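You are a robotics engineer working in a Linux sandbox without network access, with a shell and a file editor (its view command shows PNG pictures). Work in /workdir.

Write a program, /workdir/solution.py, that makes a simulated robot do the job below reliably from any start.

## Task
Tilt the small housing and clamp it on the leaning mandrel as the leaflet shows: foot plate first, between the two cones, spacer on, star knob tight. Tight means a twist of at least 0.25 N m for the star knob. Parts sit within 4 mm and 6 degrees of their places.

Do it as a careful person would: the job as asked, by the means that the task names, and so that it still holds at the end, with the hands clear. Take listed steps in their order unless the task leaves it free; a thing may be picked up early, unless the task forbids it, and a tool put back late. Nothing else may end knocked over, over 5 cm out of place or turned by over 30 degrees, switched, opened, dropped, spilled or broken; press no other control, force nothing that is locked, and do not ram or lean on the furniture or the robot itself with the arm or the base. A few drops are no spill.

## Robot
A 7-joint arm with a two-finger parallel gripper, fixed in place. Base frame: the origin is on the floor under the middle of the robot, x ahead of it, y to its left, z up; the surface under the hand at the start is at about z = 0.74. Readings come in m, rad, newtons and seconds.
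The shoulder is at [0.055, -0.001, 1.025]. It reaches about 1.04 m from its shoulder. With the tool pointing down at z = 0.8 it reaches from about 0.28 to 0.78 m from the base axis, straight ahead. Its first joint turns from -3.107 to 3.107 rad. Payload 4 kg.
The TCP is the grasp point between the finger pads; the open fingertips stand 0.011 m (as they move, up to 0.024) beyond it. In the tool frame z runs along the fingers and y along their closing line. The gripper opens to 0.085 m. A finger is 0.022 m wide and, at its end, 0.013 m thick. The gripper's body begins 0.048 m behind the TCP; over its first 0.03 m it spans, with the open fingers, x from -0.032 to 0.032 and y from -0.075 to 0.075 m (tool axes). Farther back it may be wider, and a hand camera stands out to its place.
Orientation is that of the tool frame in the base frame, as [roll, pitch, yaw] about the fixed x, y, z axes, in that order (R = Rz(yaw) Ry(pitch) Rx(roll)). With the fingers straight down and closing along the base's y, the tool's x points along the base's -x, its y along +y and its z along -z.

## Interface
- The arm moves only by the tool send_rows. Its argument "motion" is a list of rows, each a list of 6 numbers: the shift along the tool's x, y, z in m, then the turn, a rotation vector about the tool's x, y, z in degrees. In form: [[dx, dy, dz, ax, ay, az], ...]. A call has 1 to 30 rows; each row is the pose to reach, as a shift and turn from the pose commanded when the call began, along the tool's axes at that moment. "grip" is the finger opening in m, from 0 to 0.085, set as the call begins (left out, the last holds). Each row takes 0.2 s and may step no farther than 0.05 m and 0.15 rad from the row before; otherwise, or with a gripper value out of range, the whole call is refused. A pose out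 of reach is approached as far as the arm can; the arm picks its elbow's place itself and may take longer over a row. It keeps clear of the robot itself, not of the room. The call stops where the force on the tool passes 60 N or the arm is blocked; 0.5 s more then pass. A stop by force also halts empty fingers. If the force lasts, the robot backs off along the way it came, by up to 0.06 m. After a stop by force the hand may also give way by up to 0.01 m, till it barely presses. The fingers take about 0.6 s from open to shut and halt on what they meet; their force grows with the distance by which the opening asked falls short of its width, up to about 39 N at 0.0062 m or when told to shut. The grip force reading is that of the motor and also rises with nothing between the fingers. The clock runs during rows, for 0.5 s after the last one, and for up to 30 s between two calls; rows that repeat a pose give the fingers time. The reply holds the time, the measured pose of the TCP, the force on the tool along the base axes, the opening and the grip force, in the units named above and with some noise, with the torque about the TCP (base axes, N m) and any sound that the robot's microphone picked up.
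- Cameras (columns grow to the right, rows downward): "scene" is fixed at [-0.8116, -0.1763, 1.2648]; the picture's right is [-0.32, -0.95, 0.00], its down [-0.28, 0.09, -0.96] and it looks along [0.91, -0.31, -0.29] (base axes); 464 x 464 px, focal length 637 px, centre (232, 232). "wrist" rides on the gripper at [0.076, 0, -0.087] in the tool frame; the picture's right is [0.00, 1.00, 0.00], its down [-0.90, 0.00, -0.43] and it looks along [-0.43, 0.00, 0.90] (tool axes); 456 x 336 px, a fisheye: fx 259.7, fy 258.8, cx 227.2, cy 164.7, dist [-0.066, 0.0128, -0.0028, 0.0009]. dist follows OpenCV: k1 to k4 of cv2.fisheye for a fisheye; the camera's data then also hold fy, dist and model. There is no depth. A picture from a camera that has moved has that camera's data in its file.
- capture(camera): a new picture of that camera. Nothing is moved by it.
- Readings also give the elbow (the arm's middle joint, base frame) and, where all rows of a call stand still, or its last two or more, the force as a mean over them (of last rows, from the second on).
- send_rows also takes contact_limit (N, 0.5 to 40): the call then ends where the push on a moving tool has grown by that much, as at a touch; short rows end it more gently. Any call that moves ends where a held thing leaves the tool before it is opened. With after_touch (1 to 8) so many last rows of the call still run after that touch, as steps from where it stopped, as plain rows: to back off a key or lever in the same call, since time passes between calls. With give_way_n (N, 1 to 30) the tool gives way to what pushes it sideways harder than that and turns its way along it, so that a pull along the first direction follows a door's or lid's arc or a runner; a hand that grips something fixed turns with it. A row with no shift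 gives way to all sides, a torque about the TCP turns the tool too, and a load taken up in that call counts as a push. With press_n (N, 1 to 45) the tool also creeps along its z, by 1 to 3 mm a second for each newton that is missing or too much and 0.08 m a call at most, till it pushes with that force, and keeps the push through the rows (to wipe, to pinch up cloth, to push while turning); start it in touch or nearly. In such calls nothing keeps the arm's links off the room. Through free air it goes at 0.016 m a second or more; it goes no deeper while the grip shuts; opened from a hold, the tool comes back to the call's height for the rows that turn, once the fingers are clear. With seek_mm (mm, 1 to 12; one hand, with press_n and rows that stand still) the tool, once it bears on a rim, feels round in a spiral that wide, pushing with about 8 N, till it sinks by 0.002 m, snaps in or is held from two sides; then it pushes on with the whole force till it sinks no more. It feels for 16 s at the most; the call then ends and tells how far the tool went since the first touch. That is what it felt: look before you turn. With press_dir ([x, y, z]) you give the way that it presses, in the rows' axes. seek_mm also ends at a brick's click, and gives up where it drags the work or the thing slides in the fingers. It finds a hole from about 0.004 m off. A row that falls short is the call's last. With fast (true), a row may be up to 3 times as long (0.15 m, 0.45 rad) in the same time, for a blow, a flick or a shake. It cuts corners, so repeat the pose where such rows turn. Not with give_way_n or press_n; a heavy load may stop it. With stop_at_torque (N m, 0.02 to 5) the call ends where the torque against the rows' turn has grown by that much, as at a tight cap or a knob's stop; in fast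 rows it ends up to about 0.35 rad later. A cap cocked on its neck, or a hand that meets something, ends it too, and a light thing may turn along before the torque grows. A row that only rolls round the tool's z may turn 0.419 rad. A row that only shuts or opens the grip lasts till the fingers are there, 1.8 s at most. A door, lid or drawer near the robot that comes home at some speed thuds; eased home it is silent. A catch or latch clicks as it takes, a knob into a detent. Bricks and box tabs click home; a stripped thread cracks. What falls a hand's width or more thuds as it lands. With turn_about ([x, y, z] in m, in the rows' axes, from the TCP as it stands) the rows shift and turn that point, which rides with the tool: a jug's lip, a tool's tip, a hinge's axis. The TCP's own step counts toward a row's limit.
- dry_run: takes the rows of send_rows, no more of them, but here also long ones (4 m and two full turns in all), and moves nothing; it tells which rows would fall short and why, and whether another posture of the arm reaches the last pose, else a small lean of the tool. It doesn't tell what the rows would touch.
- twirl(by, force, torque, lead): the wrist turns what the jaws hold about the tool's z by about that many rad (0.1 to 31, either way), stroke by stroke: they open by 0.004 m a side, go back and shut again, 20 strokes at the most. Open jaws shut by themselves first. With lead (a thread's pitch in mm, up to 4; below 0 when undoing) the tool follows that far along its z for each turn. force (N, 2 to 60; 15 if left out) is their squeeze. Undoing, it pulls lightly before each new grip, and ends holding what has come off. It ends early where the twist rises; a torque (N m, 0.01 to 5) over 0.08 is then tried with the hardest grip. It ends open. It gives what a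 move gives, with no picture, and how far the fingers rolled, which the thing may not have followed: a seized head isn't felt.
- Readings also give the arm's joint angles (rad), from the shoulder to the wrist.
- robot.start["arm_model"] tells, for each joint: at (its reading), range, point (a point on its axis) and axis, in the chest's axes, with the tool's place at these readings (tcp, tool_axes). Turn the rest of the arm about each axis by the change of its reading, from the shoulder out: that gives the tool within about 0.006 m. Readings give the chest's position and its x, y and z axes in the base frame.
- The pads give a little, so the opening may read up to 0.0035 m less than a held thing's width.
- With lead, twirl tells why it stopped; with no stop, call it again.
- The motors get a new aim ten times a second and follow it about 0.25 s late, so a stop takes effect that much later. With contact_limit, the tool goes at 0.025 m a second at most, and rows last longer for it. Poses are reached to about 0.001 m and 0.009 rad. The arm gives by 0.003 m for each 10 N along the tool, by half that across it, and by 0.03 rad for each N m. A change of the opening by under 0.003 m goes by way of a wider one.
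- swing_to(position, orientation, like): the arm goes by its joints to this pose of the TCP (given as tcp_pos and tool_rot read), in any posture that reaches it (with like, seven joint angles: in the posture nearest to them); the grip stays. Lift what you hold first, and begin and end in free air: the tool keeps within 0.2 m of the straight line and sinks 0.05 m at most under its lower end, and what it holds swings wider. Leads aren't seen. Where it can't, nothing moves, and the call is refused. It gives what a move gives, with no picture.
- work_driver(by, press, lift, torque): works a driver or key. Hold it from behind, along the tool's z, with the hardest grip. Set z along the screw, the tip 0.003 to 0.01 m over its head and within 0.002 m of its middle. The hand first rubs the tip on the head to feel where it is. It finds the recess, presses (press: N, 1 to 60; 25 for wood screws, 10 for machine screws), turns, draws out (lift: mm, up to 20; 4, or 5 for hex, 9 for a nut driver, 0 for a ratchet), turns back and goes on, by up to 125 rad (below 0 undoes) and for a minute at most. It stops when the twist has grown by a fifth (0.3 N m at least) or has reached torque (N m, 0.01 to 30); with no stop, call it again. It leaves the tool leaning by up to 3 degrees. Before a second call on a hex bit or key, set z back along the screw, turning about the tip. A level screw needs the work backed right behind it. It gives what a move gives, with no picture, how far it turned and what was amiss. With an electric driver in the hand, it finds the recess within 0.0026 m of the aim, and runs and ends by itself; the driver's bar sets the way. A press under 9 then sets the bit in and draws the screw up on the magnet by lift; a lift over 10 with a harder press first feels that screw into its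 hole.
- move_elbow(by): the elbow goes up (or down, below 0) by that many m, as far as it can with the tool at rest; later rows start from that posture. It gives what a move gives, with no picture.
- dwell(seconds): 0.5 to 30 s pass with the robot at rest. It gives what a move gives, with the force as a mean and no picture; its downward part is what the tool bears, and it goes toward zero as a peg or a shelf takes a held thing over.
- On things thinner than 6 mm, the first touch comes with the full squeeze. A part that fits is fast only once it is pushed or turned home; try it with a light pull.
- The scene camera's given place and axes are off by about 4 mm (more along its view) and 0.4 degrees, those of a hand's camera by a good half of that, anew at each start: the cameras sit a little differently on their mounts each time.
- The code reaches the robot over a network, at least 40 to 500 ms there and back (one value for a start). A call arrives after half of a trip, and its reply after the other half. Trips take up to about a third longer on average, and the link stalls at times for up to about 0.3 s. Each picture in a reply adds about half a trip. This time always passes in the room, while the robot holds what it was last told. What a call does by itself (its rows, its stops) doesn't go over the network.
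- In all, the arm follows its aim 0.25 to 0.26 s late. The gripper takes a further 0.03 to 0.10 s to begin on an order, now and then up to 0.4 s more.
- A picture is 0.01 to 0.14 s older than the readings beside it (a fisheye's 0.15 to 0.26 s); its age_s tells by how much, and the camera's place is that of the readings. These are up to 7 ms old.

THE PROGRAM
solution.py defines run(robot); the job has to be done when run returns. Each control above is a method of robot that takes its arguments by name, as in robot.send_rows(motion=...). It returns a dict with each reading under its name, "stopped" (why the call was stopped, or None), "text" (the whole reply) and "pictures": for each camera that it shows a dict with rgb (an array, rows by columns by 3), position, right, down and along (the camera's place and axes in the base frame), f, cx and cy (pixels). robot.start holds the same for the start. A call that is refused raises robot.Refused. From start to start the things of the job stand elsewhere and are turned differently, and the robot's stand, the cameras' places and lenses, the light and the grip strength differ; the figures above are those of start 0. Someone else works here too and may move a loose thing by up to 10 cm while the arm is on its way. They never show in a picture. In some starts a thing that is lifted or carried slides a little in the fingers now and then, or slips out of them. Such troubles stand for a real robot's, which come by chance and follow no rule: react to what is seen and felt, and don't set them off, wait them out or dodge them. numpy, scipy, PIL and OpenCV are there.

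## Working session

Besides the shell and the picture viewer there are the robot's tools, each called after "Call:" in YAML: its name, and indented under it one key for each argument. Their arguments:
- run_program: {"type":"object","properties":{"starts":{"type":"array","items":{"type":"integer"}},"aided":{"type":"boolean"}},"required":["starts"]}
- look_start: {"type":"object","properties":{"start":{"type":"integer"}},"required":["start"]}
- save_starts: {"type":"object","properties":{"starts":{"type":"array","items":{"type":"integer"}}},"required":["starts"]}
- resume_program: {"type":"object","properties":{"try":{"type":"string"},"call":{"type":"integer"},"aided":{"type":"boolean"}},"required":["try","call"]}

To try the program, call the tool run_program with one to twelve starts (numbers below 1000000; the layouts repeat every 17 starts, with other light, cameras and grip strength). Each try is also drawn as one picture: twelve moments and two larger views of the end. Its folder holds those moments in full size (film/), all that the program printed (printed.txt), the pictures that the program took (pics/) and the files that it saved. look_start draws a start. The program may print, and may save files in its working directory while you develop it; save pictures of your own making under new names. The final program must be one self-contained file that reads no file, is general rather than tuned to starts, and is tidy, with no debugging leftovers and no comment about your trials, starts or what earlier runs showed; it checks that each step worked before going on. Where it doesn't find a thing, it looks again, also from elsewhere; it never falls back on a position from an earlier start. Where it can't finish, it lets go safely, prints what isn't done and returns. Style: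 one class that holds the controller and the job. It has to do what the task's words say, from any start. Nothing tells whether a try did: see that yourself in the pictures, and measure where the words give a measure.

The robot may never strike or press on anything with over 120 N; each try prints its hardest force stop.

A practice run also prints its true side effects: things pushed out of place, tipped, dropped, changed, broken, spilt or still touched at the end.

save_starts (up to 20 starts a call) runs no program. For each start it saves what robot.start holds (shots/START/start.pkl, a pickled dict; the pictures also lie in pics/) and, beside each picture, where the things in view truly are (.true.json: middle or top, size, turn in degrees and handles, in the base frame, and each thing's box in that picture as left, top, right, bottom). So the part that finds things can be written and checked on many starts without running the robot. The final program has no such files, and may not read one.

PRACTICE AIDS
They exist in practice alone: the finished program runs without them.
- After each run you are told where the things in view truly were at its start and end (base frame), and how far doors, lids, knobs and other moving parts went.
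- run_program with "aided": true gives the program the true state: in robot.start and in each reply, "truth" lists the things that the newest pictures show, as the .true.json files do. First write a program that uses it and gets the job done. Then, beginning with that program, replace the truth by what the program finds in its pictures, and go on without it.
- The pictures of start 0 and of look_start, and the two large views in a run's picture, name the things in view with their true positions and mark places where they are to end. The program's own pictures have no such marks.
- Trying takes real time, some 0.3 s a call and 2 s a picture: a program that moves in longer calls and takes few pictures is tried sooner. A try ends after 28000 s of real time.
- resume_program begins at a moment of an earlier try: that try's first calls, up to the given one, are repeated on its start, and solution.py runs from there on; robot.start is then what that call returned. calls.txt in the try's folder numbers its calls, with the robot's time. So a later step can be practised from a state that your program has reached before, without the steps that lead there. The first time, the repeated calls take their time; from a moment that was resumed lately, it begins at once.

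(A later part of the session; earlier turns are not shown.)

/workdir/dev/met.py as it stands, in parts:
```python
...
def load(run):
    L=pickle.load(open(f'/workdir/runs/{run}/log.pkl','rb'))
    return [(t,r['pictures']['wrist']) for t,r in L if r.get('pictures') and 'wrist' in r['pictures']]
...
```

```bash
cd /workdir/dev; cat vis.py see.py
```

```text
from types import SimpleNamespace as Record

import cv2
import numpy as np
from scipy.spatial.transform import Rotation

MM = 1e-3
UP = np.array([0.0, 0.0, 1.0])


def unit(v):
    v = np.asarray(v, float)
    return v / np.linalg.norm(v, axis=-1, keepdims=True)


def turn(rotvec):
    return Rotation.from_rotvec(rotvec).as_matrix()


def rotvec(matrix):
    return Rotation.from_matrix(matrix).as_rotvec()


def level(angle):
    return np.array([np.cos(angle), np.sin(angle), 0.0])


def frame(z, towards):
    """Axes with the given z, and x as near to `towards` as it can be."""
    z = unit(z)
    x = unit(towards - z * np.dot(towards, z))
    return np.column_stack([x, np.cross(z, x), z])


def loop(xy, height):
    """Points and tangents of a closed level curve (given in mm)."""
    points = np.column_stack([xy, np.full(len(xy), height)]) * MM
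    return points, unit(np.roll(points, -1, 0) - np.roll(points, 1, 0))


def circle(radius, height, count=40):
    a = np.linspace(0, 2 * np.pi, count, endpoint=False)
    return loop(radius * np.column_stack([np.cos(a), np.sin(a)]), height)


def solid(profile, bore, curves, walls):
    """A turned body: outer profile (radius, height), bore radius, its sharp edges and
    the stretches of wall whose silhouette can be seen, all in mm."""
    profile = np.array(profile, float) * MM
    flank = []
    for (r0, h0), (r1, h1) in walls:
        count = max(2, int(abs(h1 - h0) / 3))
        for t in (np.arange(count) + 0.5) / count:
            flank.append([(r0 + t * (r1 - r0)) * MM, (h0 + t * (h1 - h0)) * MM, (r1 - r0) / (h1 - h0)])
    return Record(radii=profile[:, 0], heights=profile[:, 1] + 1e-7 * np.arange(len(profile)), bore=bore * MM,
                  points=np.vstack([c[0] for c in curves]), tangents=np.vstack([c[1] for c in curves]),
                  flank=np.array(flank).reshape(-1, 3))


def hidden_by(shape, points, eye):
    """Which points the shape hides from the eye; all in the shape's own frame."""
    ray = unit(eye - points)
    middle = UP * (shape.heights[0] + shape.heights[-1]) / 2
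    size = np.hypot(shape.radii.max(), (shape.heights[-1] - shape.heights[0]) / 2)
    nearest = np.sum((middle - points) * ray, axis=1)
    first, last = np.maximum(nearest - size, 0), np.maximum(nearest + size, 0)
    steps = first[:, None] + (last - first)[:, None] * np.linspace(0.08, 1, 40) ** 1.6
    q = points[:, None] + ray[:, None] * steps[..., None]
    r, h, skin = np.hypot(q[..., 0], q[..., 1]), q[..., 2], 0.25 * MM
    outer = np.minimum(np.interp(h - skin, shape.heights, shape.radii, 0, 0),
                       np.interp(h + skin, shape.heights, shape.radii, 0, 0))
    return ((r < outer - skin) & (r > shape.bore + skin)).any(axis=1)


def outline(shape, eye):
    """Visible edge points of a shape with their tangents, in its own frame."""
    r, h, slope = shape.flank.T
    cosine = (r + slope * (eye[2] - h)) / max(np.hypot(eye[0], eye[1]), 1e-6)
    seen = np.abs(cosine) < 0.9
    points, tangents = [shape.points], [shape.tangents]
    for side in (-1, 1):
        a = np.arctan2(eye[1], eye[0]) + side * np.arccos(cosine[seen])
        out = np.column_stack([np.cos(a), np.sin(a), np.zeros(len(a))])
        points.append(out * r[seen, None] + UP * h[seen, None])
        tangents.append(unit(out * slope[seen, None] + UP))
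    points, tangents = np.vstack(points), np.vstack(tangents)
    keep = ~hidden_by(shape, points, eye)
    return points[keep], tangents[keep]


def camera_pose(view, mount):
    return view.position + view.axes @ mount[:3], view.axes @ turn(mount[3:])


def project(view, points, mount):
    position, axes = camera_pose(view, mount)
    c = (points - position) @ axes
    r = np.hypot(c[..., 0], c[..., 1]) + 1e-12
    angle = np.arctan2(r, c[..., 2])
    if view.dist is None:
        reach = np.tan(np.minimum(angle, 1.5))
    else:
        reach = angle * np.polyval([*view.dist[::-1], 1.0], np.minimum(angle, 1.5) ** 2)
    return view.centre + view.focal * c[..., :2] * (reach / r)[..., None]


def sample(image, pixels):
    """Bilinear look-up; zero outside the picture."""
    flat = pixels.reshape(-1, 2).astype(np.float32)
    count = len(flat)
    flat = np.vstack([flat, np.zeros((-count % 512 or 512, 2), np.float32)]).reshape(-1, 512, 2)
    values = cv2.remap(image, flat, None, cv2.INTER_LINEAR)
    return values.reshape(-1, *image.shape[2:])[:count].reshape(*pixels.shape[:-1], *image.shape[2:])


def nearest_edges(view, pixels, normals, reach):
    """Offset (px) along each normal to the likeliest edge, and how far to trust it."""
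    offsets = np.arange(-np.ceil(reach) - 1.5, np.ceil(reach) + 1.6, 0.5)
    line = pixels[:, None] + normals[:, None] * offsets[:, None]
    along = normals[:, None, ::-1] * [1.2, -1.2]
    colour = sum(sample(view.image, line + k * along) for k in (-1, 0, 1)) / 3
    slope = np.linalg.norm(colour[:, 2:] - colour[:, :-2], axis=2)
    offsets = offsets[1:-1]
    peak = (slope[:, 1:-1] >= slope[:, :-2]) & (slope[:, 1:-1] > slope[:, 2:])
    merit = peak * np.sqrt(slope[:, 1:-1]) * np.exp(-0.5 * (offsets[1:-1] / (0.7 * reach)) ** 2)
    k, rows = merit.argmax(axis=1) + 1, np.arange(len(pixels))
    before, top, after = slope[rows, k - 1], slope[rows, k], slope[rows, k + 1]
    shift = offsets[k] + 0.25 * (before - after) / np.minimum(before - 2 * top + after, -1e-6)
    trust = np.clip((top - 3) / 12, 0, 1) * (merit.max(axis=1) > 0)
    return np.clip(shift, -reach - 2, reach + 2), trust


def match(view, bodies, mount, reach, others=()):
    """Pairs the visible edge points of the bodies (shape, origin, axes) with edges of the picture."""
    eye = camera_pose(view, mount)[0]
    pairs = []
    for index, (shape, origin, axes) in enumerate(bodies):
        local, tangents = outline(shape, (eye - origin) @ axes)
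        points = origin + local @ axes.T
        pixels = project(view, points, mount)
        along = project(view, points + 0.1 * MM * tangents @ axes.T, mount) - pixels
        keep = sample(view.free, pixels) > 0.99
        for other, at, turned in [*bodies[:index], *bodies[index + 1:], *others]:
            keep &= ~hidden_by(other, (points - at) @ turned, (eye - at) @ turned)
        if keep.any():
            normals = unit(along[keep] + 1e-12)[:, ::-1] * [1, -1]
            shift, trust = nearest_edges(view, pixels[keep], normals, reach)
            pairs.append(Record(view=view, body=index, local=local[keep], normals=normals, trust=trust,
                                pixels=pixels[keep] + normals * shift[:, None]))
    return pairs


def fit(place, start, spread, views, reaches=(8, 5, 3, 2, 1.5, 1.5), others=()):
    """Fits parameters to the edges in the views. place(x) gives the bodies and the camera's
    mounting error; `spread` is how far each parameter may be from `start`."""
    start, spread = np.array(start, float), np.array(spread, float)
    x = start.copy()

    def misses(values):
        bodies, mount = place(values)
        return np.concatenate([np.sum(p.normals * (project(
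            p.view, bodies[p.body][1] + p.local @ bodies[p.body][2].T, mount) - p.pixels), axis=1) for p in pairs])

    for reach in reaches:
        pairs = [p for view in views for p in match(view, *place(x), reach, others)]
        if not pairs:
            return Record(x=start, support=0.0, count=0, sigma=spread, pairs=[])
        trust = np.concatenate([p.trust for p in pairs])
        miss = misses(x)
        jacobian = np.column_stack([(misses(x + 1e-3 * step) - miss) / 1e-3 for step in np.diag(spread)])
        step = np.zeros(len(x))
        for _ in range(6):
            weight = trust / (1 + ((miss + jacobian @ step) / (0.3 * reach)) ** 2) ** 2
            normal = jacobian.T @ (jacobian * weight[:, None]) + np.eye(len(x))
            step = -np.linalg.solve(normal, jacobian.T @ (weight * miss) + (x - start) / spread)
        x = x + step * spread
    support = float(np.mean(trust * (np.abs(misses(x)) < 1.0)))
    return Record(x=x, support=support, count=len(trust), pairs=pairs,
                  sigma=spread * np.sqrt(np.diag(np.linalg.inv(normal))))


def ramp(value, low, high):
    return np.clip((value - low) / (high - low), 0, 1)


def finger_boxes(opening):
    """Boxes (centre, half size) in the tool frame that hold the fingers and the palm."""
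    reach = fingertip(opening)
    boxes = [((0, 0, -0.065), (0.019, 0.04, 0.017))]
    for side in (-1, 1):
        boxes.append(((0, side * (opening / 2 + 0.0065), reach - 0.019), (0.011, 0.0065, 0.019)))
        boxes.append(((0, side * (opening / 2 + 0.016), reach - 0.055), (0.0175, 0.018, 0.014)))
        boxes.append(((0, side * (opening / 4 + 0.034), -0.058), (0.0175, 0.022, 0.01)))
    return np.array(boxes)


def fingertip(opening):
    """How far the fingertips stand beyond the TCP at this opening."""
    return np.sqrt(0.0572 ** 2 - (opening / 2 - 0.005) ** 2) - 0.0322


def make_view(picture, hand=None):
    """A picture with its camera, colour classes and edge maps. `hand` is (TCP, axes, opening)
    for the wrist camera, whose picture shows the fingers."""
    rgb = picture["rgb"].astype(np.float32)
    view = Record(rgb=picture["rgb"], position=np.array(picture["position"], float),
                  axes=Rotation.from_matrix(np.column_stack([picture[k] for k in ("right", "down", "along")])).as_matrix(),
                  focal=np.array([picture["f"], picture.get("fy", picture["f"])]),
                  centre=np.array([picture["cx"], picture["cy"]]), dist=picture.get("dist"),
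                  image=cv2.GaussianBlur(rgb, (0, 0), 0.6), free=np.zeros(rgb.shape[:2], np.float32))
    view.free[3:-3, 3:-3] = 1
    if hand is not None:
        tcp, axes, opening = hand
        rows, columns = np.indices(rgb.shape[:2])
        view.free[np.hypot(columns - view.centre[0], rows - view.centre[1]) > 0.97 * view.focal[0]] = 0
        corners = np.array([(x, y, z) for x in (-1, 0, 1) for y in (-1, 0, 1) for z in (-1, 0, 1)])
        for centre, half in finger_boxes(opening):
            pixels = project(view, tcp + (centre + corners * half) @ axes.T, NO_ERROR)
            hull = cv2.convexHull(pixels.round().astype(np.int32))
            cv2.fillConvexPoly(view.free, hull, 0)
            cv2.polylines(view.free, [hull], True, 0, 7)
    view.classes = colour_classes(view)
    view.edges = edge_maps(view.image) * view.free[..., None]
    return view


def colour_classes(view):
    """How much each pixel looks like each material, with the green bench as the colour reference."""
    spots = grid(np.array([0, 0, BENCH]), 1.0, 0.015)
    pixels = project(view, spots[np.hypot(spots[:, 0], spots[:, 1]) > 0.3], NO_ERROR)
    seen = sample(view.image, pixels[sample(view.free, pixels) > 0.99]) + 1
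    if len(seen) < 50:
        seen = view.image[::4, ::4].reshape(-1, 3) + 1
    green = 2 * seen[:, 1] / (seen[:, 0] + seen[:, 2]) * (seen[:, 1] > seen[:, 2]) * (seen[:, 1] > 40)
    bench = np.median(seen[green >= np.percentile(green, 70)], axis=0)
    r, g, b = np.moveaxis((view.image + 4) / (bench + 4) * np.float32([0.81, 1, 0.85]), 2, 0)
    red, blue = np.log(r / g), np.log(b / g)
    grey = ramp(np.hypot(red, blue), 0.19, 0.10)
    classes = {
        "blue": ramp(blue, 0.3, 0.55),
        "orange": ramp(red, 0.32, 0.48) * ramp(blue, -0.15, -0.3),
        "white": grey * ramp(g, 0.95, 1.2),
        "black": ramp(g, 0.9, 0.7) * ramp(np.abs(red), 0.17, 0.1) * ramp(np.abs(blue), 0.35, 0.25),
        "brass": ramp(-blue - 1.5 * red, 0.1, 0.25) * ramp(red, -0.05, 0.03),
        "steel": grey * ramp(g, 0.5, 0.8),
        "ground": np.maximum(ramp(np.hypot(red + 0.21, blue + 0.17), 0.19, 0.11),
                             ramp(np.hypot(red - 0.15, blue + 0.33), 0.24, 0.16) * ramp(g, 0.6, 0.8)),
    }
    return {name: (value * view.free).astype(np.float32) for name, value in classes.items()}


def edge_maps(image):
    """For eight directions, how clearly an edge with that normal lies at or next to each pixel."""
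    gx, gy = cv2.Sobel(image, cv2.CV_32F, 1, 0) / 8, cv2.Sobel(image, cv2.CV_32F, 0, 1) / 8
    slopes = [np.linalg.norm(gx * np.cos(a) + gy * np.sin(a), axis=2) for a in np.arange(8) * np.pi / 8]
    maps = [ramp(slopes[k] - 2 * slopes[k - 4], 2, 12).astype(np.float32) for k in range(8)]
    return np.dstack([cv2.GaussianBlur(cv2.dilate(m, np.ones((2, 2))), (0, 0), 0.9) for m in maps])


def grid(centre, half, step):
    offsets = np.arange(-half, half + step / 2, step)
    return centre + np.array([(x, y, 0.0) for x in offsets for y in offsets])


def blobs(view, colour, centre, half, size, mount, count):
    """Places on the level of `centre` where a colour is densest over a patch of this size."""
    step = size / 5
    spots = grid(centre, half, step)
    side = round(len(spots) ** 0.5)
    plan = sample(view.classes[colour], project(view, spots, mount)).reshape(side, side)
    plan = cv2.GaussianBlur(plan, (0, 0), 2.0)
    distance = np.hypot(spots[:, 0], spots[:, 1])
    peaks = (plan == cv2.dilate(plan, np.ones((7, 7)))).ravel() & (distance > 0.2) & (distance < 1.0)
    around = sample(view.classes["ground"], project(view, spots[peaks, None] + circle(1.3 * size / MM, 0, 16)[0], mount))
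    strength = plan.ravel()[peaks] * ramp(around.mean(axis=1), 0.1, 0.45)
    order = np.argsort(-strength)[:count]
    return spots[peaks][order[strength[order] > 0.03]]


def best_shift(view, bodies, mount, half):
    """Slides the bodies over the bench to where their edges match best: (score, shift)."""
    eye = camera_pose(view, mount)[0]
    points, tangents = [], []
    for shape, origin, axes in bodies:
        local, along = outline(shape, (eye - origin) @ axes)
        points.append(origin + local @ axes.T)
        tangents.append(along @ axes.T)
    stride = 1 + sum(map(len, points)) // 120
    points, tangents = np.vstack(points)[::stride], np.vstack(tangents)[::stride]
    pixels = project(view, points, mount)
    along = project(view, points + 0.1 * MM * tangents, mount) - pixels
    bins = np.round(np.arctan2(-along[:, 0], along[:, 1]) * 8 / np.pi).astype(int) % 8
    flow = np.stack([project(view, points + MM * e, mount) - pixels for e in np.eye(3)[:2]]) / MM
    shifts = grid(np.zeros(3), half, 1.5 / np.linalg.norm(flow, axis=2).mean(axis=1).max())
    moved = np.round(pixels + np.tensordot(shifts[:, :2], flow, 1)).astype(int)
    moved = np.clip(moved, 0, np.array(view.free.shape[::-1]) - 1)
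    scores = view.edges[moved[..., 1], moved[..., 0], bins].mean(axis=1)
    return scores.max(), shifts[scores.argmax()]
```

```bash
cd /workdir/dev; cat shapes.py kin.py ctl.py
```

```text
BENCH = 0.74
NO_ERROR = np.zeros(6)
MOUNT_SPREAD = [0.003] * 3 + [0.005] * 3

SHAFT = solid([(33, -85), (33, 0), (8, 0), (8, 145), (6, 148), (6, 162)], -1,
              [circle(32.7, 0, 60), circle(5.0, 162, 24), circle(7.9, 144.3, 24)],
              [((8, 5), (8, 144)), ((5.9, 149), (5.9, 160))])
FOOT = solid([(71, 0), (71, 12)], -1, [circle(71, 2, 70), circle(71, 12, 70)], [])


def mandrel_bodies(x):
    """x: the middle of the disc's face, heading, lean, and the foot's offset from its usual place."""
    axes = frame(level(x[3]) * np.cos(x[4]) + UP * np.sin(x[4]), UP)
    foot = x[:3] + turn(UP * x[3]) @ (x[5:8] + [-0.0345, 0, -0.103])
    return [(SHAFT, x[:3], axes), (FOOT, foot, np.eye(3))]


WRIST_BOXES = np.array([((0, 0, -0.066), (0.032, 0.075, 0.018)),
                        ((0, 0, -0.11), (0.04, 0.045, 0.035)),
                        ((0, 0, -0.23), (0.047, 0.047, 0.09)),
                        ((0.07, 0, -0.098), (0.032, 0.02, 0.027)),
                        ((-0.05, 0, -0.115), (0.018, 0.025, 0.025)),
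                        ((0.06, 0, -0.158), (0.028, 0.048, 0.018))])


def spot_mandrel(view):
    """Rough parameters of the mandrel from one view, with the score of the match."""
    best = (0.0, None)
    for seed in blobs(view, "blue", UP * (BENCH + 0.02), 1.0, 0.1, NO_ERROR, 2):
        for heading in np.radians(np.arange(0, 360, 8)):
            x = np.array([*(seed[:2] + 0.0345 * level(heading)[:2]), BENCH + 0.103, heading, np.radians(40), 0, 0, 0])
            score, shift = best_shift(view, mandrel_bodies(x), NO_ERROR, 0.045)
            x[:3] += shift
            best = max(best, (score, x), key=lambda pair: pair[0])
    return best


def star(height):
    a = np.linspace(0, 2 * np.pi, 60, endpoint=False)
    return loop((22.3 + 1.65 * np.cos(5 * a))[:, None] * np.column_stack([np.cos(a), np.sin(a)]), height)


def foot_plate(height):
    along = np.array([-24, -22, -12, -8, -4, 0, 4, 8, 12, 22, 24])
    side = np.column_stack([np.full(len(along), 34), along, np.full(len(along), height)]) * MM
    quarters = [turn(UP * k * np.pi / 2) for k in range(4)]
    return np.vstack([side @ q.T for q in quarters]), np.repeat([q[:, 1] for q in quarters], len(along), axis=0)


def part(name, colour, shape, width, grip, bite, seat, lean, sides=0):
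    """A loose part. The pads take it over `width`, at `grip` above its lower face, and reach `bite`
    beyond that. Mounted, its lower face is `seat` from the mandrel's disc (all in mm). The hand may
    lean against its axis by `lean` degrees; `sides` is its symmetry (0: round)."""
    return Record(name=name, colour=colour, shape=shape, width=width * MM, grip=grip * MM, bite=bite * MM,
                  seat=seat * MM, lean=np.radians(lean), sides=sides, height=shape.heights[-1],
                  radius=shape.radii.max())


ORANGE = part("orange cone", "orange", solid(
    [(28, 0), (28, 9.6), (21.5, 9.6), (21.5, 34), (12.6, 54)], 8.3,
    [circle(28, 0), circle(28, 9.6), circle(21.5, 9.6), circle(12.6, 54), circle(8.4, 53, 30), circle(8.4, 0, 30)],
    [((21.5, 12), (21.5, 33)), ((20.6, 36), (13.5, 52))]), width=43, grip=25, bite=8, seat=0, lean=25)
HOUSING = part("housing", "steel", solid(
    [(34, 0), (34, 3), (25, 3), (25, 110)], 22.3,
    [foot_plate(3), foot_plate(0), circle(25, 110, 50), circle(22.3, 110, 50), circle(22.3, 0)],
    [((25, 25), (25, 108))]), width=50, grip=99, bite=11, seat=10, lean=25, sides=4)
WHITE = part("white cone", "white", solid(
    [(13, 0), (21.5, 18), (21.5, 22), (28, 22), (28, 34)], 8.3,
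    [circle(13, 0, 30), circle(28, 22.4), circle(28, 34, 60), circle(8.2, 33.6, 30), circle(8.2, 0, 24)],
    [((13, 0), (21.5, 18)), ((28, 23), (28, 33))]), width=56, grip=28, bite=11, seat=98, lean=13)
SPACER = part("spacer", "brass", solid(
    [(15, 0), (15, 16)], 8.3,
    [circle(14.9, 0.3), circle(14.9, 16), circle(8.3, 16, 30), circle(8.3, 0, 24)],
    [((15, 1), (15, 15))]), width=30, grip=9.5, bite=6.5, seat=132, lean=13)
KNOB = part("star knob", "black", solid(
    [(12, 0), (12, 14), (21, 14), (21, 28)], 6,
    [star(28), star(14), circle(6.3, 28, 20), circle(12, 0, 24)], []),
    width=48, grip=21, bite=12, seat=148, lean=0, sides=5)
PARTS = [ORANGE, HOUSING, WHITE, SPACER, KNOB]
TIP = 0.162


def arm_chain(start):
    """The arm's joints in the base frame, from the model that comes with the first reading."""
    model, chest, axes = start["arm_model"], np.array(start["chest position"]), np.array(start["chest axes"]).T
    return Record(at=np.array(model["at"]), range=np.array(model["range"]),
                  points=chest + np.array(model["point"]) @ axes.T, axes=unit(np.array(model["axis"]) @ axes.T),
                  tcp=chest + axes @ model["tcp"], tool=axes @ np.array(model["tool_axes"]).T)


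def forward(chain, joints):
    """TCP, tool axes, and each joint's point and axis at these joint angles."""
    turned, shift, points, axes = np.eye(3), np.zeros(3), [], []
    for point, axis, own in zip(chain.points, chain.axes, turn(chain.axes * (joints - chain.at)[:, None])):
        points.append(turned @ point + shift)
        axes.append(turned @ axis)
        turned = turned @ own
        shift = points[-1] - turned @ point
    return turned @ chain.tcp + shift, turned @ chain.tool, np.array(points), np.array(axes)


def inverse(chain, position, axes, joints):
    """Joint angles near the given ones that reach a pose, kept away from their limits; or None."""
    low, high = chain.range.T
    for _ in range(60):
        tcp, tool, points, hinges = forward(chain, joints)
        error = np.concatenate([position - tcp, 0.3 * rotvec(axes @ tool.T)])
        jacobian = np.vstack([np.cross(hinges, tcp - points).T, 0.3 * hinges.T])
        inverse_map = jacobian.T @ np.linalg.inv(jacobian @ jacobian.T + 1e-4 * np.eye(6))
        relief = np.maximum(low + 0.4 - joints, 0) - np.maximum(joints - high + 0.4, 0)
        relief[2] -= 0.1 * joints[2]
        relief -= inverse_map @ jacobian @ relief
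        step = inverse_map @ error + 0.5 * relief
        if np.linalg.norm(error) < 5e-4 and np.abs(step).max() < 0.01:
            break
        joints = np.clip(joints + step / max(1.0, np.abs(step).max() / 0.35), low, high)
    return joints if np.linalg.norm(error) < 2e-3 else None


class Unfinished(Exception):
    pass


def wrap(angle):
    return (angle + np.pi) % (2 * np.pi) - np.pi


def bearing(v):
    return np.arctan2(v[1], v[0])


def swivel(start, end):
    """The shortest turn, as a rotation vector, that takes one direction into another."""
    axis = np.cross(start, end)
    return axis / max(np.linalg.norm(axis), 1e-9) * np.arctan2(np.linalg.norm(axis), np.dot(start, end))


def pointing_down(yaw, lean=0.0):
    """Tool axes with x along `yaw` and the fingers leaning that way by `lean`."""
    return frame(-UP, level(yaw)) @ turn([0, lean, 0])


CAMERA = np.array([0.076, 0.0, -0.087])
SIGHT = unit([-0.36, 0.0, 0.93])
OPEN = 0.085
CLEAR = 1.0


class MandrelJob:
    def __init__(self, robot):
        self.robot = robot
        self.state = robot.start
        self.chain = arm_chain(robot.start)
        self.mount = NO_ERROR
        self.mandrel = None
        self.held = None
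        self.hold = None

    # ------------------------------------------------------------------ controller

    @property
    def position(self):
        return np.array(self.state["tcp_pos"])

    @property
    def axes(self):
        return Rotation.from_euler("xyz", self.state["tool_rot"]).as_matrix()

    def send(self, rows, **options):
        """Runs rows; True if they ran to their end."""
        self.state = self.robot.send_rows(motion=np.asarray(rows, float).tolist(), **options)
        return not self.state["stopped"]

    def follow(self, poses, step=0.04, **options):
        """Goes through the poses in straight lines; True unless it was stopped."""
        path = [(self.position, self.axes)]
        for position, axes in poses:
            origin, turned = path[-1]
            twist = rotvec(axes @ turned.T)
            count = int(max(np.linalg.norm(position - origin) / step, np.linalg.norm(twist) / 0.12)) + 1
            path += [(origin + (position - origin) * t, turn(twist * t) @ turned) for t in np.arange(1, count + 1) / count]
        for first in range(0, len(path) - 1, 30):
            origin, turned = path[first]
            rows = [[*(p - origin) @ turned, *np.degrees(rotvec(turned.T @ a))] for p, a in path[first + 1:first + 31]]
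            if not self.send(rows, **options):
                return False
        return True

    def move(self, position, axes, **options):
        return self.follow([(position, axes)], **options)

    def settle(self, position, axes, within=0.7 * MM):
        """Works off what is left of the arm's error."""
        for _ in range(4):
            if np.linalg.norm(position - self.position) < within and np.linalg.norm(rotvec(axes @ self.axes.T)) < 0.008:
                break
            self.follow([(position, axes)] * 2)

    def travel(self, position, axes):
        """Goes to a pose over everything on the bench: up, round the base, and down."""
        plumb = UP if self.held is None else -self.hold.axes[:, 2]
        below = 0.03 if self.held is None else max(0.03, self.hold.origin @ plumb + 0.01)
        upright = [turn(swivel(a @ plumb, -UP)) @ a for a in (self.axes, axes)]
        ends = np.array([[bearing(p), np.hypot(p[0], p[1]), max(p[2], CLEAR + below), bearing(a[:, 0]) - bearing(p)]
                         for p, a in zip((self.position, position), upright)])
        wrist = self.state["joint angles"][6]
        ends[:, 3] = wrist + wrap(ends[0, 3] - wrist), wrap(ends[1, 3])
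        poses = []
        for azimuth, radius, height, roll in np.linspace(*ends, 2 + int(4 * abs(ends[1, 0] - ends[0, 0]) + abs(ends[1, 3] - ends[0, 3]))):
            poses.append((level(azimuth) * radius + UP * height,
                          turn(UP * (azimuth + roll - bearing(upright[1][:, 0]))) @ upright[1]))
        return self.follow([*poses, (position, axes)], step=0.04 if self.held is None else 0.03)

    def posture(self, position, axes):
        """How near its joint limits the arm would be at a pose (rad to spare; below 0: out of reach)."""
        upright = turn(swivel(axes[:, 2], -UP)) @ axes
        seed = np.array([bearing(position), 0.5, 0, 1.6, 0, 1.0, wrap(bearing(upright[:, 0]) - bearing(position))])
        joints = inverse(self.chain, position, axes, seed)
        if joints is None:
            return -1.0
        return min(np.abs(joints[:, None] - self.chain.range).min(), 1.0 - abs(joints[2]))

    def grip(self, opening):
        self.send([[0] * 6], grip=float(np.clip(opening, 0, OPEN)))

    def look(self):
        """A wrist picture, taken with the arm at rest."""
        self.send([[0] * 6] * 2)
        picture = self.robot.capture(camera="wrist")["pictures"]["wrist"]
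        return make_view(picture, (self.position, self.axes, self.state["opening"]))

    def look_at(self, target, axes, distance):
        self.travel(target - axes @ (SIGHT * distance + CAMERA), axes)
        return self.look()

    def look_around(self, azimuth):
        """A wide view of the bench in one direction from the robot."""
        self.travel(level(azimuth) * 0.5 + UP * 1.12, pointing_down(azimuth, 0.5))
        return self.look()
```

```bash
cd /workdir/dev; cat harness.py survey.py dv.py mont.py
```

```text
import pickle as _pickle
class Logger:
    """Development only: records pictures, truth and replies."""
    def __init__(s, robot):
        s._r=robot; s.start=robot.start; s.Refused=robot.Refused; s.last=robot.start; s.log=[('start',robot.start)]; s.tag=''; s.n=0
    def __getattr__(s,name):
        f=getattr(s._r,name)
        def call(**kw):
            r=f(**kw); s.n+=1
            if name=='capture':
                q=dict(r); q.update({k:v for k,v in s.last.items() if k not in r and k!='pictures'})
                import inspect
                s.log.append((s.tag or '/'.join(x.function for x in inspect.stack()[1:4]),q))
            elif name!='dry_run':
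                s.last=r
                extra=[k for k in r if k not in ('stopped','text','time','tcp_pos','tool_rot','contact_force','mean force','torque','opening','grip_force','joint angles','elbow','chest position','chest axes','truth','pictures',"joints allow a turn about the tool's z of")]
                if r['stopped'] or extra: print('    #',s.n,r['time'],name,str(r['stopped'])[:70],{k:r[k] for k in extra})
            return r
        return call
    def save(s): _pickle.dump(s.log,open('log.pkl','wb'))


def run(robot):
    np.set_printoptions(suppress=True,linewidth=150,precision=3)
    log=Logger(robot); j=MandrelJob(log)
    try:
        s,x=spot_mandrel(make_view(robot.start['pictures']['scene']))
        az=bearing(x); V=[]
        for d in (0.2,-0.6):
            log.tag='around'; V.append(j.look_around(az+d)); print(j.state['joint angles'])
        log.tag='mandrel'
        mid=x[:3]+level(x[3])*0.04+UP*0.03
        v1=j.look_at(mid,pointing_down(x[3]+np.pi),0.29); print(j.state['joint angles'])
        s,x=spot_mandrel(v1); mid=x[:3]+level(x[3])*0.04+UP*0.03
        v2=j.look_at(mid,pointing_down(x[3]+np.pi/2),0.29); print(j.state['joint angles'])
        r=fit(lambda x:(mandrel_bodies(x),x[8:]),[*x,*NO_ERROR],[.01]*3+[.1,.1,.005,.002,.002]+MOUNT_SPREAD,[v1,v2])
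        (_,root,A),_=mandrel_bodies(r.x); a=A[:,2]; print(r.x,r.support)
        for roll in (0,np.pi/2):
            R=frame(-a,UP)@turn([0,0,roll]); print(j.posture(root+a*0.215,R))
            (j.travel if roll==0 else j.move)(root+a*0.215,R); j.look(); print(j.state['joint angles'])
        j.move(root+a*0.26,R)
        T={}
        for t,q in log.log:
            for th in q.get('truth',[]): T[th['name']]=th
        for n,top in (('small housing',0.85),('orange cone',0.803),('white cone',0.783),('brass spacer',0.765),('star knob',0.768)):
            if n not in T: print('missing',n); continue
            c=np.array(T[n]['centre']); c[2]=top; log.tag=n
            if np.linalg.norm((c-root-a*0.13)[:2])<0.13: j.look_at(c,pointing_down(bearing(c)),0.3)
            else: j.look_at(c,pointing_down(bearing(c)+np.random.uniform(-1.2,1.2)),0.17)
    finally:
        log.save()
import pickle,json,os
for f in ('vis','see','shapes'): exec(open(f'/workdir/dev/{f}.py').read())
from met import tile
import met2; draw=met2.draw; ringfit=met2.ringfit
np.set_printoptions(suppress=True,linewidth=170,precision=3)
def hand(d): return np.array(d['tcp_pos']),Rotation.from_euler('xyz',d['tool_rot']).as_matrix(),d['opening']
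def hand_of_pic(p,opening=0.085):
    C=np.column_stack([p[k] for k in ('right','down','along')]); M=np.array([[0,1,0],[-0.9027,0,-0.4302],[-0.4302,0,0.9027]]).T
    R=C@M.T; return np.array(p['position'])-R@[0.076,0,-0.087],R,opening
def logviews(run):
    L=pickle.load(open(f'/workdir/runs/{run}/log.pkl','rb'))
    return [(t,make_view(r['pictures']['wrist'],hand_of_pic(r['pictures']['wrist'],r.get('opening',0.085))),r) for t,r in L if r.get('pictures') and 'wrist' in r['pictures']]
def starts(ids):
    for i in ids:
        d=pickle.load(open(f'/workdir/shots/{i}/start.pkl','rb')); T={}
        for c in ('scene','wrist'):
            for t in json.load(open(f'/workdir/shots/{i}/pics/000_{c}.true.json'))['things']: T[t['name']]=t
        yield i,d,T
import sys,cv2,numpy as np
# usage: mont.py out cols scale files...
out,cols,sc=sys.argv[1],int(sys.argv[2]),float(sys.argv[3]); L=[]
for f in sys.argv[4:]:
    a=cv2.imread(f); a=cv2.resize(a,None,fx=sc,fy=sc,interpolation=cv2.INTER_CUBIC if sc>=1 else cv2.INTER_AREA)
    cv2.putText(a,f.split('/')[-1][:-4],(3,14),0,0.45,(0,0,255),1); L.append(a)
h=max(a.shape[0] for a in L); w=max(a.shape[1] for a in L)
L=[np.pad(a,((0,h-a.shape[0]),(0,w-a.shape[1]),(0,0))) for a in L]
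while len(L)%cols: L.append(L[0]*0)
cv2.imwrite(out,np.vstack([np.hstack(L[i:i+cols]) for i in range(0,len(L),cols)]))
```

View /workdir/start0/pics/000_scene.png

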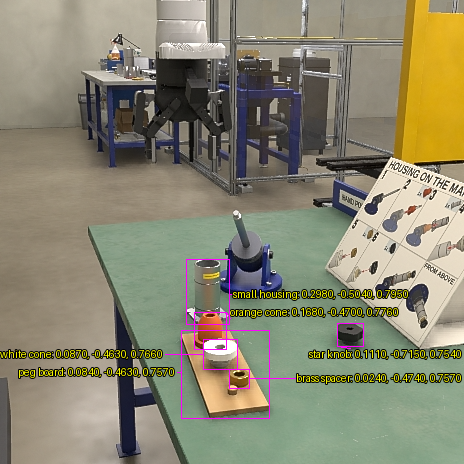

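```bash
cd /workdir; ls runs; ls runs/011_start0 runs/011_start0/pics; cat dev/met.py dev/met2.py dev/x0.py; python3 - <<'E'
import pickle
d=pickle.load(open('/workdir/shots/0/start.pkl','rb'))
print({k:v for k,v in d.items() if k not in('pictures','text')})
E
```

```text
002_start1
003_start2
004_start2
005_start2
006_start2
007_start2
008_start2
009_start2
011_start0
011_start10
011_start11
011_start12
011_start4
011_start6
runs/011_start0:
calls.txt
film
film.png
log.pkl
pics
printed.txt
solution.py

runs/011_start0/pics:
000_scene.json
000_scene.png
000_wrist.json
000_wrist.png
004_wrist.json
004_wrist.png
008_wrist.json
008_wrist.png
012_wrist.json
012_wrist.png
015_wrist.json
015_wrist.png
019_wrist.json
019_wrist.png
023_wrist.json
023_wrist.png
028_wrist.json
028_wrist.png
032_wrist.json
032_wrist.png
036_wrist.json
036_wrist.png
040_wrist.json
040_wrist.png
044_wrist.json
044_wrist.png
from lib import *
import sys
def load(run):
    L=pickle.load(open(f'/workdir/runs/{run}/log.pkl','rb'))
    return [(t,r['pictures']['wrist']) for t,r in L if r.get('pictures') and 'wrist' in r['pictures']]
def basis(a):
    u=unit(np.cross(a,[0.13,0.21,1.0]) if abs(a[2])<0.9 else np.cross(a,[1,0,0])); return u,np.cross(a,u)
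def overlay(p,o,a,prof,box=None,sc=5,pad=10):
    o=np.array(o,float);a=unit(a);u,v=basis(a);t=np.linspace(0,2*np.pi,48)
    C=[project(p,o+a*h*1e-3+r*1e-3*(np.outer(np.cos(t),u)+np.outer(np.sin(t),v))) for r,h in prof]
    A=np.vstack(C); x0,y0=np.maximum(A.min(0)-pad,0).astype(int); x1,y1=(A.max(0)+pad).astype(int)
    im=cv2.resize(np.ascontiguousarray(p['rgb'][y0:y1,x0:x1,::-1]),None,fx=sc,fy=sc,interpolation=cv2.INTER_CUBIC)
    for c in C:
        for q in c: cv2.circle(im,tuple(np.round((q-[x0,y0]+0.5)*sc-0.5).astype(int)),1,(255,0,255),-1)
    return im
def tile(L,out,W=1500):
    rows=[];cur=[];w=0
    for a in L:
        if w+a.shape[1]>W and cur: rows.append(cur);cur=[];w=0
        cur.append(a);w+=a.shape[1]
    rows.append(cur);R=[]
    for r in rows:
        h=max(a.shape[0] for a in r); m=np.hstack([np.pad(a,((0,h-a.shape[0]),(0,0),(0,0))) for a in r]); R.append(m)
    w=max(m.shape[1] for m in R)
    cv2.imwrite(out,np.vstack([np.pad(m,((0,0),(0,w-m.shape[1]),(0,0))) for m in R]))
from vis import *
import pickle
from met import tile,load
def mkview(p):
    im=cv2.GaussianBlur(p['rgb'].astype(np.float32),(0,0),0.6)
    free=np.zeros(im.shape[:2],np.float32); free[4:-4,4:-4]=1
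    if 'dist' in p:
        cv2.fillPoly(free,[np.array([[0,336],[0,262],[70,240],[118,194],[142,194],[148,235],[125,290],[135,305],[320,305],[330,290],[306,235],[312,194],[338,194],[385,240],[456,262],[456,336]])],0)
    return Record(image=im,rgb=p['rgb'],free=free,position=np.array(p['position']),axes=np.array([p['right'],p['down'],p['along']]).T,
        focal=np.array([p['f'],p.get('fy',p['f'])]),centre=np.array([p['cx'],p['cy']]),dist=p.get('dist'))
def draw(view,bodies,mount,sc=4,pad=8,others=()):
    pairs=match(view,bodies,mount,1.5,others)
    if not pairs: return np.zeros((10,10,3),np.uint8)
    P=np.vstack([project(view,bodies[p.body][1]+p.local@bodies[p.body][2].T,mount) for p in pairs])
    x0,y0=np.maximum(P.min(0)-pad,0).astype(int); x1,y1=(P.max(0)+pad).astype(int)
    im=cv2.resize(np.ascontiguousarray(view.rgb[y0:y1,x0:x1,::-1]),None,fx=sc,fy=sc,interpolation=cv2.INTER_CUBIC)
    for q in P: cv2.circle(im,tuple(np.round((q-[x0,y0]+0.5)*sc-0.5).astype(int)),1,(255,0,255),-1)
    return im
def ringfit(pairs,bodies,mount,b):
    """per-ring radius and height corrections"""
    out={}
    for p in pairs:
        if p.body!=b: continue
        _,o,A=bodies[b]
        f=lambda L: np.sum(p.normals*(project(p.view,o+L@A.T,mount)-p.pixels),1)
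        m=f(p.local); rad=unit(p.local*[1,1,0])
        J=np.c_[f(p.local+rad*1e-3)-m,f(p.local+UP*1e-3)-m]
        for L,j,mm,t in zip(p.local,J,m,p.trust):
            out.setdefault((round(np.hypot(L[0],L[1])*1e3,1),round(L[2]*1e3,1)),[]).append([*j,mm,t])
    for k,v in sorted(out.items(),key=lambda kv:kv[0][::-1]):
        v=np.array(v)
        if len(v)<25: continue
        d=np.zeros(2)
        for _ in range(8):
            w=v[:,3]/(1+((v[:,2]+v[:,:2]@d)/0.6)**2)
            d=-np.linalg.solve(v[:,:2].T@(v[:,:2]*w[:,None])+0.05*np.eye(2),v[:,:2].T@(w*v[:,2]))
        print('  ring',k,len(v),'->',(np.array(k)+d).round(2),'w %.2f'%w.mean())


import pickle
class B:
    def __init__(s,robot):
        s.r=robot; s.last=robot.start; s.log=[('start',robot.start)]; s.chain=arm_chain(robot.start)
    def pose(s):
        return np.array(s.last['tcp_pos']),Rotation.from_euler('xyz',s.last['tool_rot']).as_matrix()
    def q(s): return np.array(s.last['joint angles'])
    def go(s,p,R,step=0.04,hold=0,**kw):
        for _ in range(5):
            p0,R0=s.pose(); d=R0.T@(p-p0); w=rotvec(R0.T@R)
            n=max(1,int(np.ceil(max(np.linalg.norm(d)/step,np.linalg.norm(w)/0.13))))
            rows=[list(d*k/n)+list(np.degrees(w)*k/n) for k in range(1,min(n,30-hold)+1)]
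            s.last=s.r.send_rows(motion=rows+[rows[-1]]*hold,**kw)
            if s.last['stopped']: print('STOP',s.last['stopped']); break
            if n<=30-hold: break
        return s.last
    def err(s,p,R,tag=''):
        p0,R0=s.pose(); print(tag,s.last['time'],((p0-p)*1e3).round(2),(rotvec(R0@R.T)*1e3).round(1),s.last['contact_force'],s.last['torque'],s.last['opening'],s.last['grip_force'])
    def dwell(s,t=0.5):
        s.last=s.r.dwell(seconds=t); return s.last
    def grip(s,g):
        s.last=s.r.send_rows(motion=[[0]*6],grip=g); print('grip',g,s.last['opening'],s.last['grip_force'],s.last['contact_force'],s.last['stopped'])
    def snap(s,tag,cam='wrist'):
        r=s.r.capture(camera=cam); r.update({k:v for k,v in s.last.items() if k not in r})
        s.log.append((tag,r)); s.save(); return r
    def swing(s,p,R,seed=None):
        az=np.arctan2(p[1],p[0]); best=None
        for q7 in (0,-2,2):
            q=inverse(s.chain,p,R,np.array([az,0.5,0,1.6,0,1.0,q7]))
            if q is not None and (best is None or np.abs(q[[2,4,6]]).sum()<np.abs(best[[2,4,6]]).sum()): best=q
        s.last=s.r.swing_to(position=list(p),orientation=list(Rotation.from_matrix(R).as_euler('xyz')),like=list(best))
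        print('swing',best.round(2),s.last['joint angles'],s.last['stopped'])
    def save(s):
        pickle.dump(s.log,open('log.pkl','wb'))
ROOT=np.array([0.3322,0.4749,0.8431]); AX=level(np.radians(-75.05))*np.cos(np.radians(40.36))+UP*np.sin(np.radians(40.36))
RM=frame(-AX,UP)
T={'orange':[0.3015,0.2503,0.749],'white':[0.3673,0.201,0.749],'brass':[0.4382,0.1486,0.749],'housing':[0.1812,0.615,0.74],'knob':[0.551,0.202,0.74]}
def rep(b,tag):
    p,R=b.pose(); l=b.last
    f=np.array(l.get('mean force',l['contact_force']))
    print(tag,'t',l['time'],'pos',((p-ROOT)@RM*[1e3,1e3,-1e3]).round(1),'rot',np.degrees(rotvec(RM.T@R)).round(1),'F',(f@RM).round(1),'T',(np.array(l['torque'])@RM).round(2),l['opening'],l['grip_force'],l['stopped'])
def exact(b,p,R):
    b.go(p,R,hold=1)
    for _ in range(3):
        if np.linalg.norm(b.pose()[0]-p)<0.0008: break
        b.go(p,R,hold=1)
def pick(b,name,h,yaw,op):
    R=frame(-UP,level(yaw)); p=np.array(T[name])+UP*h
    b.swing(np.array([p[0],p[1],1.05]),R)
    b.go(p+UP*0.06,R,grip=op); b.dwell(); b.snap('pre '+name)
    exact(b,p,R); b.err(p,R,'at'); b.grip(0); b.dwell(); b.err(p,R,'held')
    b.go(p+UP*0.05,R,step=0.01); b.dwell(); b.err(p,R,'lift'); b.snap('held '+name)
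    b.go(np.array([p[0],p[1],1.08]),R)
def truth(b,tag='x'):
    r=b.snap(tag,'scene')
    for t in r['truth']:
        if 'board' not in t['name'] and 'leaf' not in t['name']: print('   ',t['name'],((np.array(t['centre'])-ROOT)@RM*[1e3,1e3,-1e3]).round(1),t['tilt'],t['yaw'])
def push(b,H,ds,lim=12):
    for d in ds:
        b.last=b.r.send_rows(motion=[[0,0,(b.pose()[0]-ROOT)@AX-d-H,0,0,0]],contact_limit=lim); rep(b,'in')
        if b.last['stopped']: break
    b.dwell(); rep(b,'  dw')
def truth(b,names):
    r=b.snap('x','scene')
    for t in r['truth']:
        if t['name'][:2] in names: print('   ',t['name'],((np.array(t['centre'])-ROOT)@RM*[1e3,1e3,-1e3]).round(1),t['tilt'],t['yaw'])
{'stopped': None, 'time': 0.0, 'tcp_pos': [0.1178, -0.4122, 1.0964], 'tool_rot': [3.141, 0.001, 3.141], 'contact_force': [-0.1, -0.3, 0.2], 'torque': [-0.01, -0.01, -0.02], 'opening': 0.0852, 'grip_force': 0.1, 'joint angles': [-1.408, 0.244, 0.035, 1.41, -0.009, 1.487, -1.698], 'elbow': [0.0706, -0.1035, 1.4324], 'chest position': [-0.0003, 0.0005, 1.0248], 'chest axes': [[1.0, 0.0, 0.0], [0.0, 1.0, 0.0], [0.0, 0.0, 1.0]]}
```

```bash
cd /workdir; python3 dev/mont.py dev/a.png 4 0.85 $(for s in 0 4 6 10 11 12; do ls runs/011_start$s/pics/*wrist.png | sed -n 2,3p; done); python3 - <<'E'
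import pickle
L=pickle.load(open('/workdir/runs/011_start0/log.pkl','rb'))
print(L[0][1]['arm_model'])
for t,r in L[:3]: print(t,[ (x['name'],x['centre']) for x in r.get('truth',[])])
print(L[1][1]['truth'])
E
```

```text
{'at': [-1.40935, 0.24452, 0.03456, 1.41023, -0.00838, 1.48702, -1.69803], 'range': [[-3.05433, 3.05433], [-2.19911, 2.19911], [-3.05433, 3.05433], [0.03491, 2.53073], [-3.05433, 3.05433], [-2.04204, 2.04204], [-3.05433, 3.05433]], 'point': [[0.06, 0.0, -0.1284], [0.0547, -0.0009, 0.0], [0.0566, -0.0522, 0.2041], [0.0711, -0.1016, 0.4082], [0.1038, -0.3068, 0.3907], [0.1174, -0.4115, 0.3818], [0.1176, -0.4115, 0.2143]], 'axis': [[0.0, 0.0, 1.0], [0.987, 0.1608, 0.0], [-0.0389, 0.239, -0.9702], [0.9918, 0.1277, -0.0084], [-0.1265, 0.9884, 0.0838], [0.9919, 0.127, 0.0], [0.0, -0.0001, 1.0]], 'slides': [False, False, False, False, False, False, False], 'tcp': [0.1176, -0.4115, 0.0723], 'tool_axes': [[-1.0, -0.0001, 0.0], [-0.0001, 1.0, 0.0001], [0.0, 0.0001, -1.0]]}
start [('orange cone', [0.168, -0.47, 0.776]), ('small housing', [0.298, -0.504, 0.795]), ('white cone', [0.087, -0.463, 0.766]), ('brass spacer', [0.024, -0.474, 0.757]), ('star knob', [0.111, -0.715, 0.754]), ('peg board', [0.084, -0.463, 0.757])]
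around [('orange cone', [0.168, -0.47, 0.776]), ('small housing', [0.298, -0.504, 0.795]), ('white cone', [0.087, -0.463, 0.766]), ('brass spacer', [0.024, -0.474, 0.757]), ('star knob', [0.111, -0.715, 0.754])]
around [('orange cone', [0.168, -0.47, 0.776]), ('small housing', [0.298, -0.504, 0.795]), ('white cone', [0.087, -0.463, 0.766]), ('brass spacer', [0.024, -0.474, 0.757]), ('star knob', [0.111, -0.715, 0.754]), ('peg board', [0.084, -0.463, 0.757])]
[{'name': 'orange cone', 'centre': [0.168, -0.47, 0.776], 'size': [0.056, 0.056, 0.054], 'yaw': 175.0, 'tilt': 0, 'foot_top_z': [0.749, 0.803]}, {'name': 'small housing', 'centre': [0.298, -0.504, 0.795], 'size': [0.068, 0.068, 0.11], 'yaw': -84.0, 'tilt': 0, 'foot_top_z': [0.74, 0.85]}, {'name': 'white cone', 'centre': [0.087, -0.463, 0.766], 'size': [0.056, 0.056, 0.034], 'yaw': 175.0, 'tilt': 0, 'foot_top_z': [0.749, 0.783]}, {'name': 'brass spacer', 'centre': [0.024, -0.474, 0.757], 'size': [0.03, 0.03, 0.016], 'yaw': -38.0, 'tilt': 0, 'foot_top_z': [0.749, 0.765]}, {'name': 'star knob', 'centre': [0.111, -0.715, 0.754], 'size': [0.048, 0.046, 0.028], 'yaw': 48.0, 'tilt': 0, 'foot_top_z': [0.74, 0.768]}]
```

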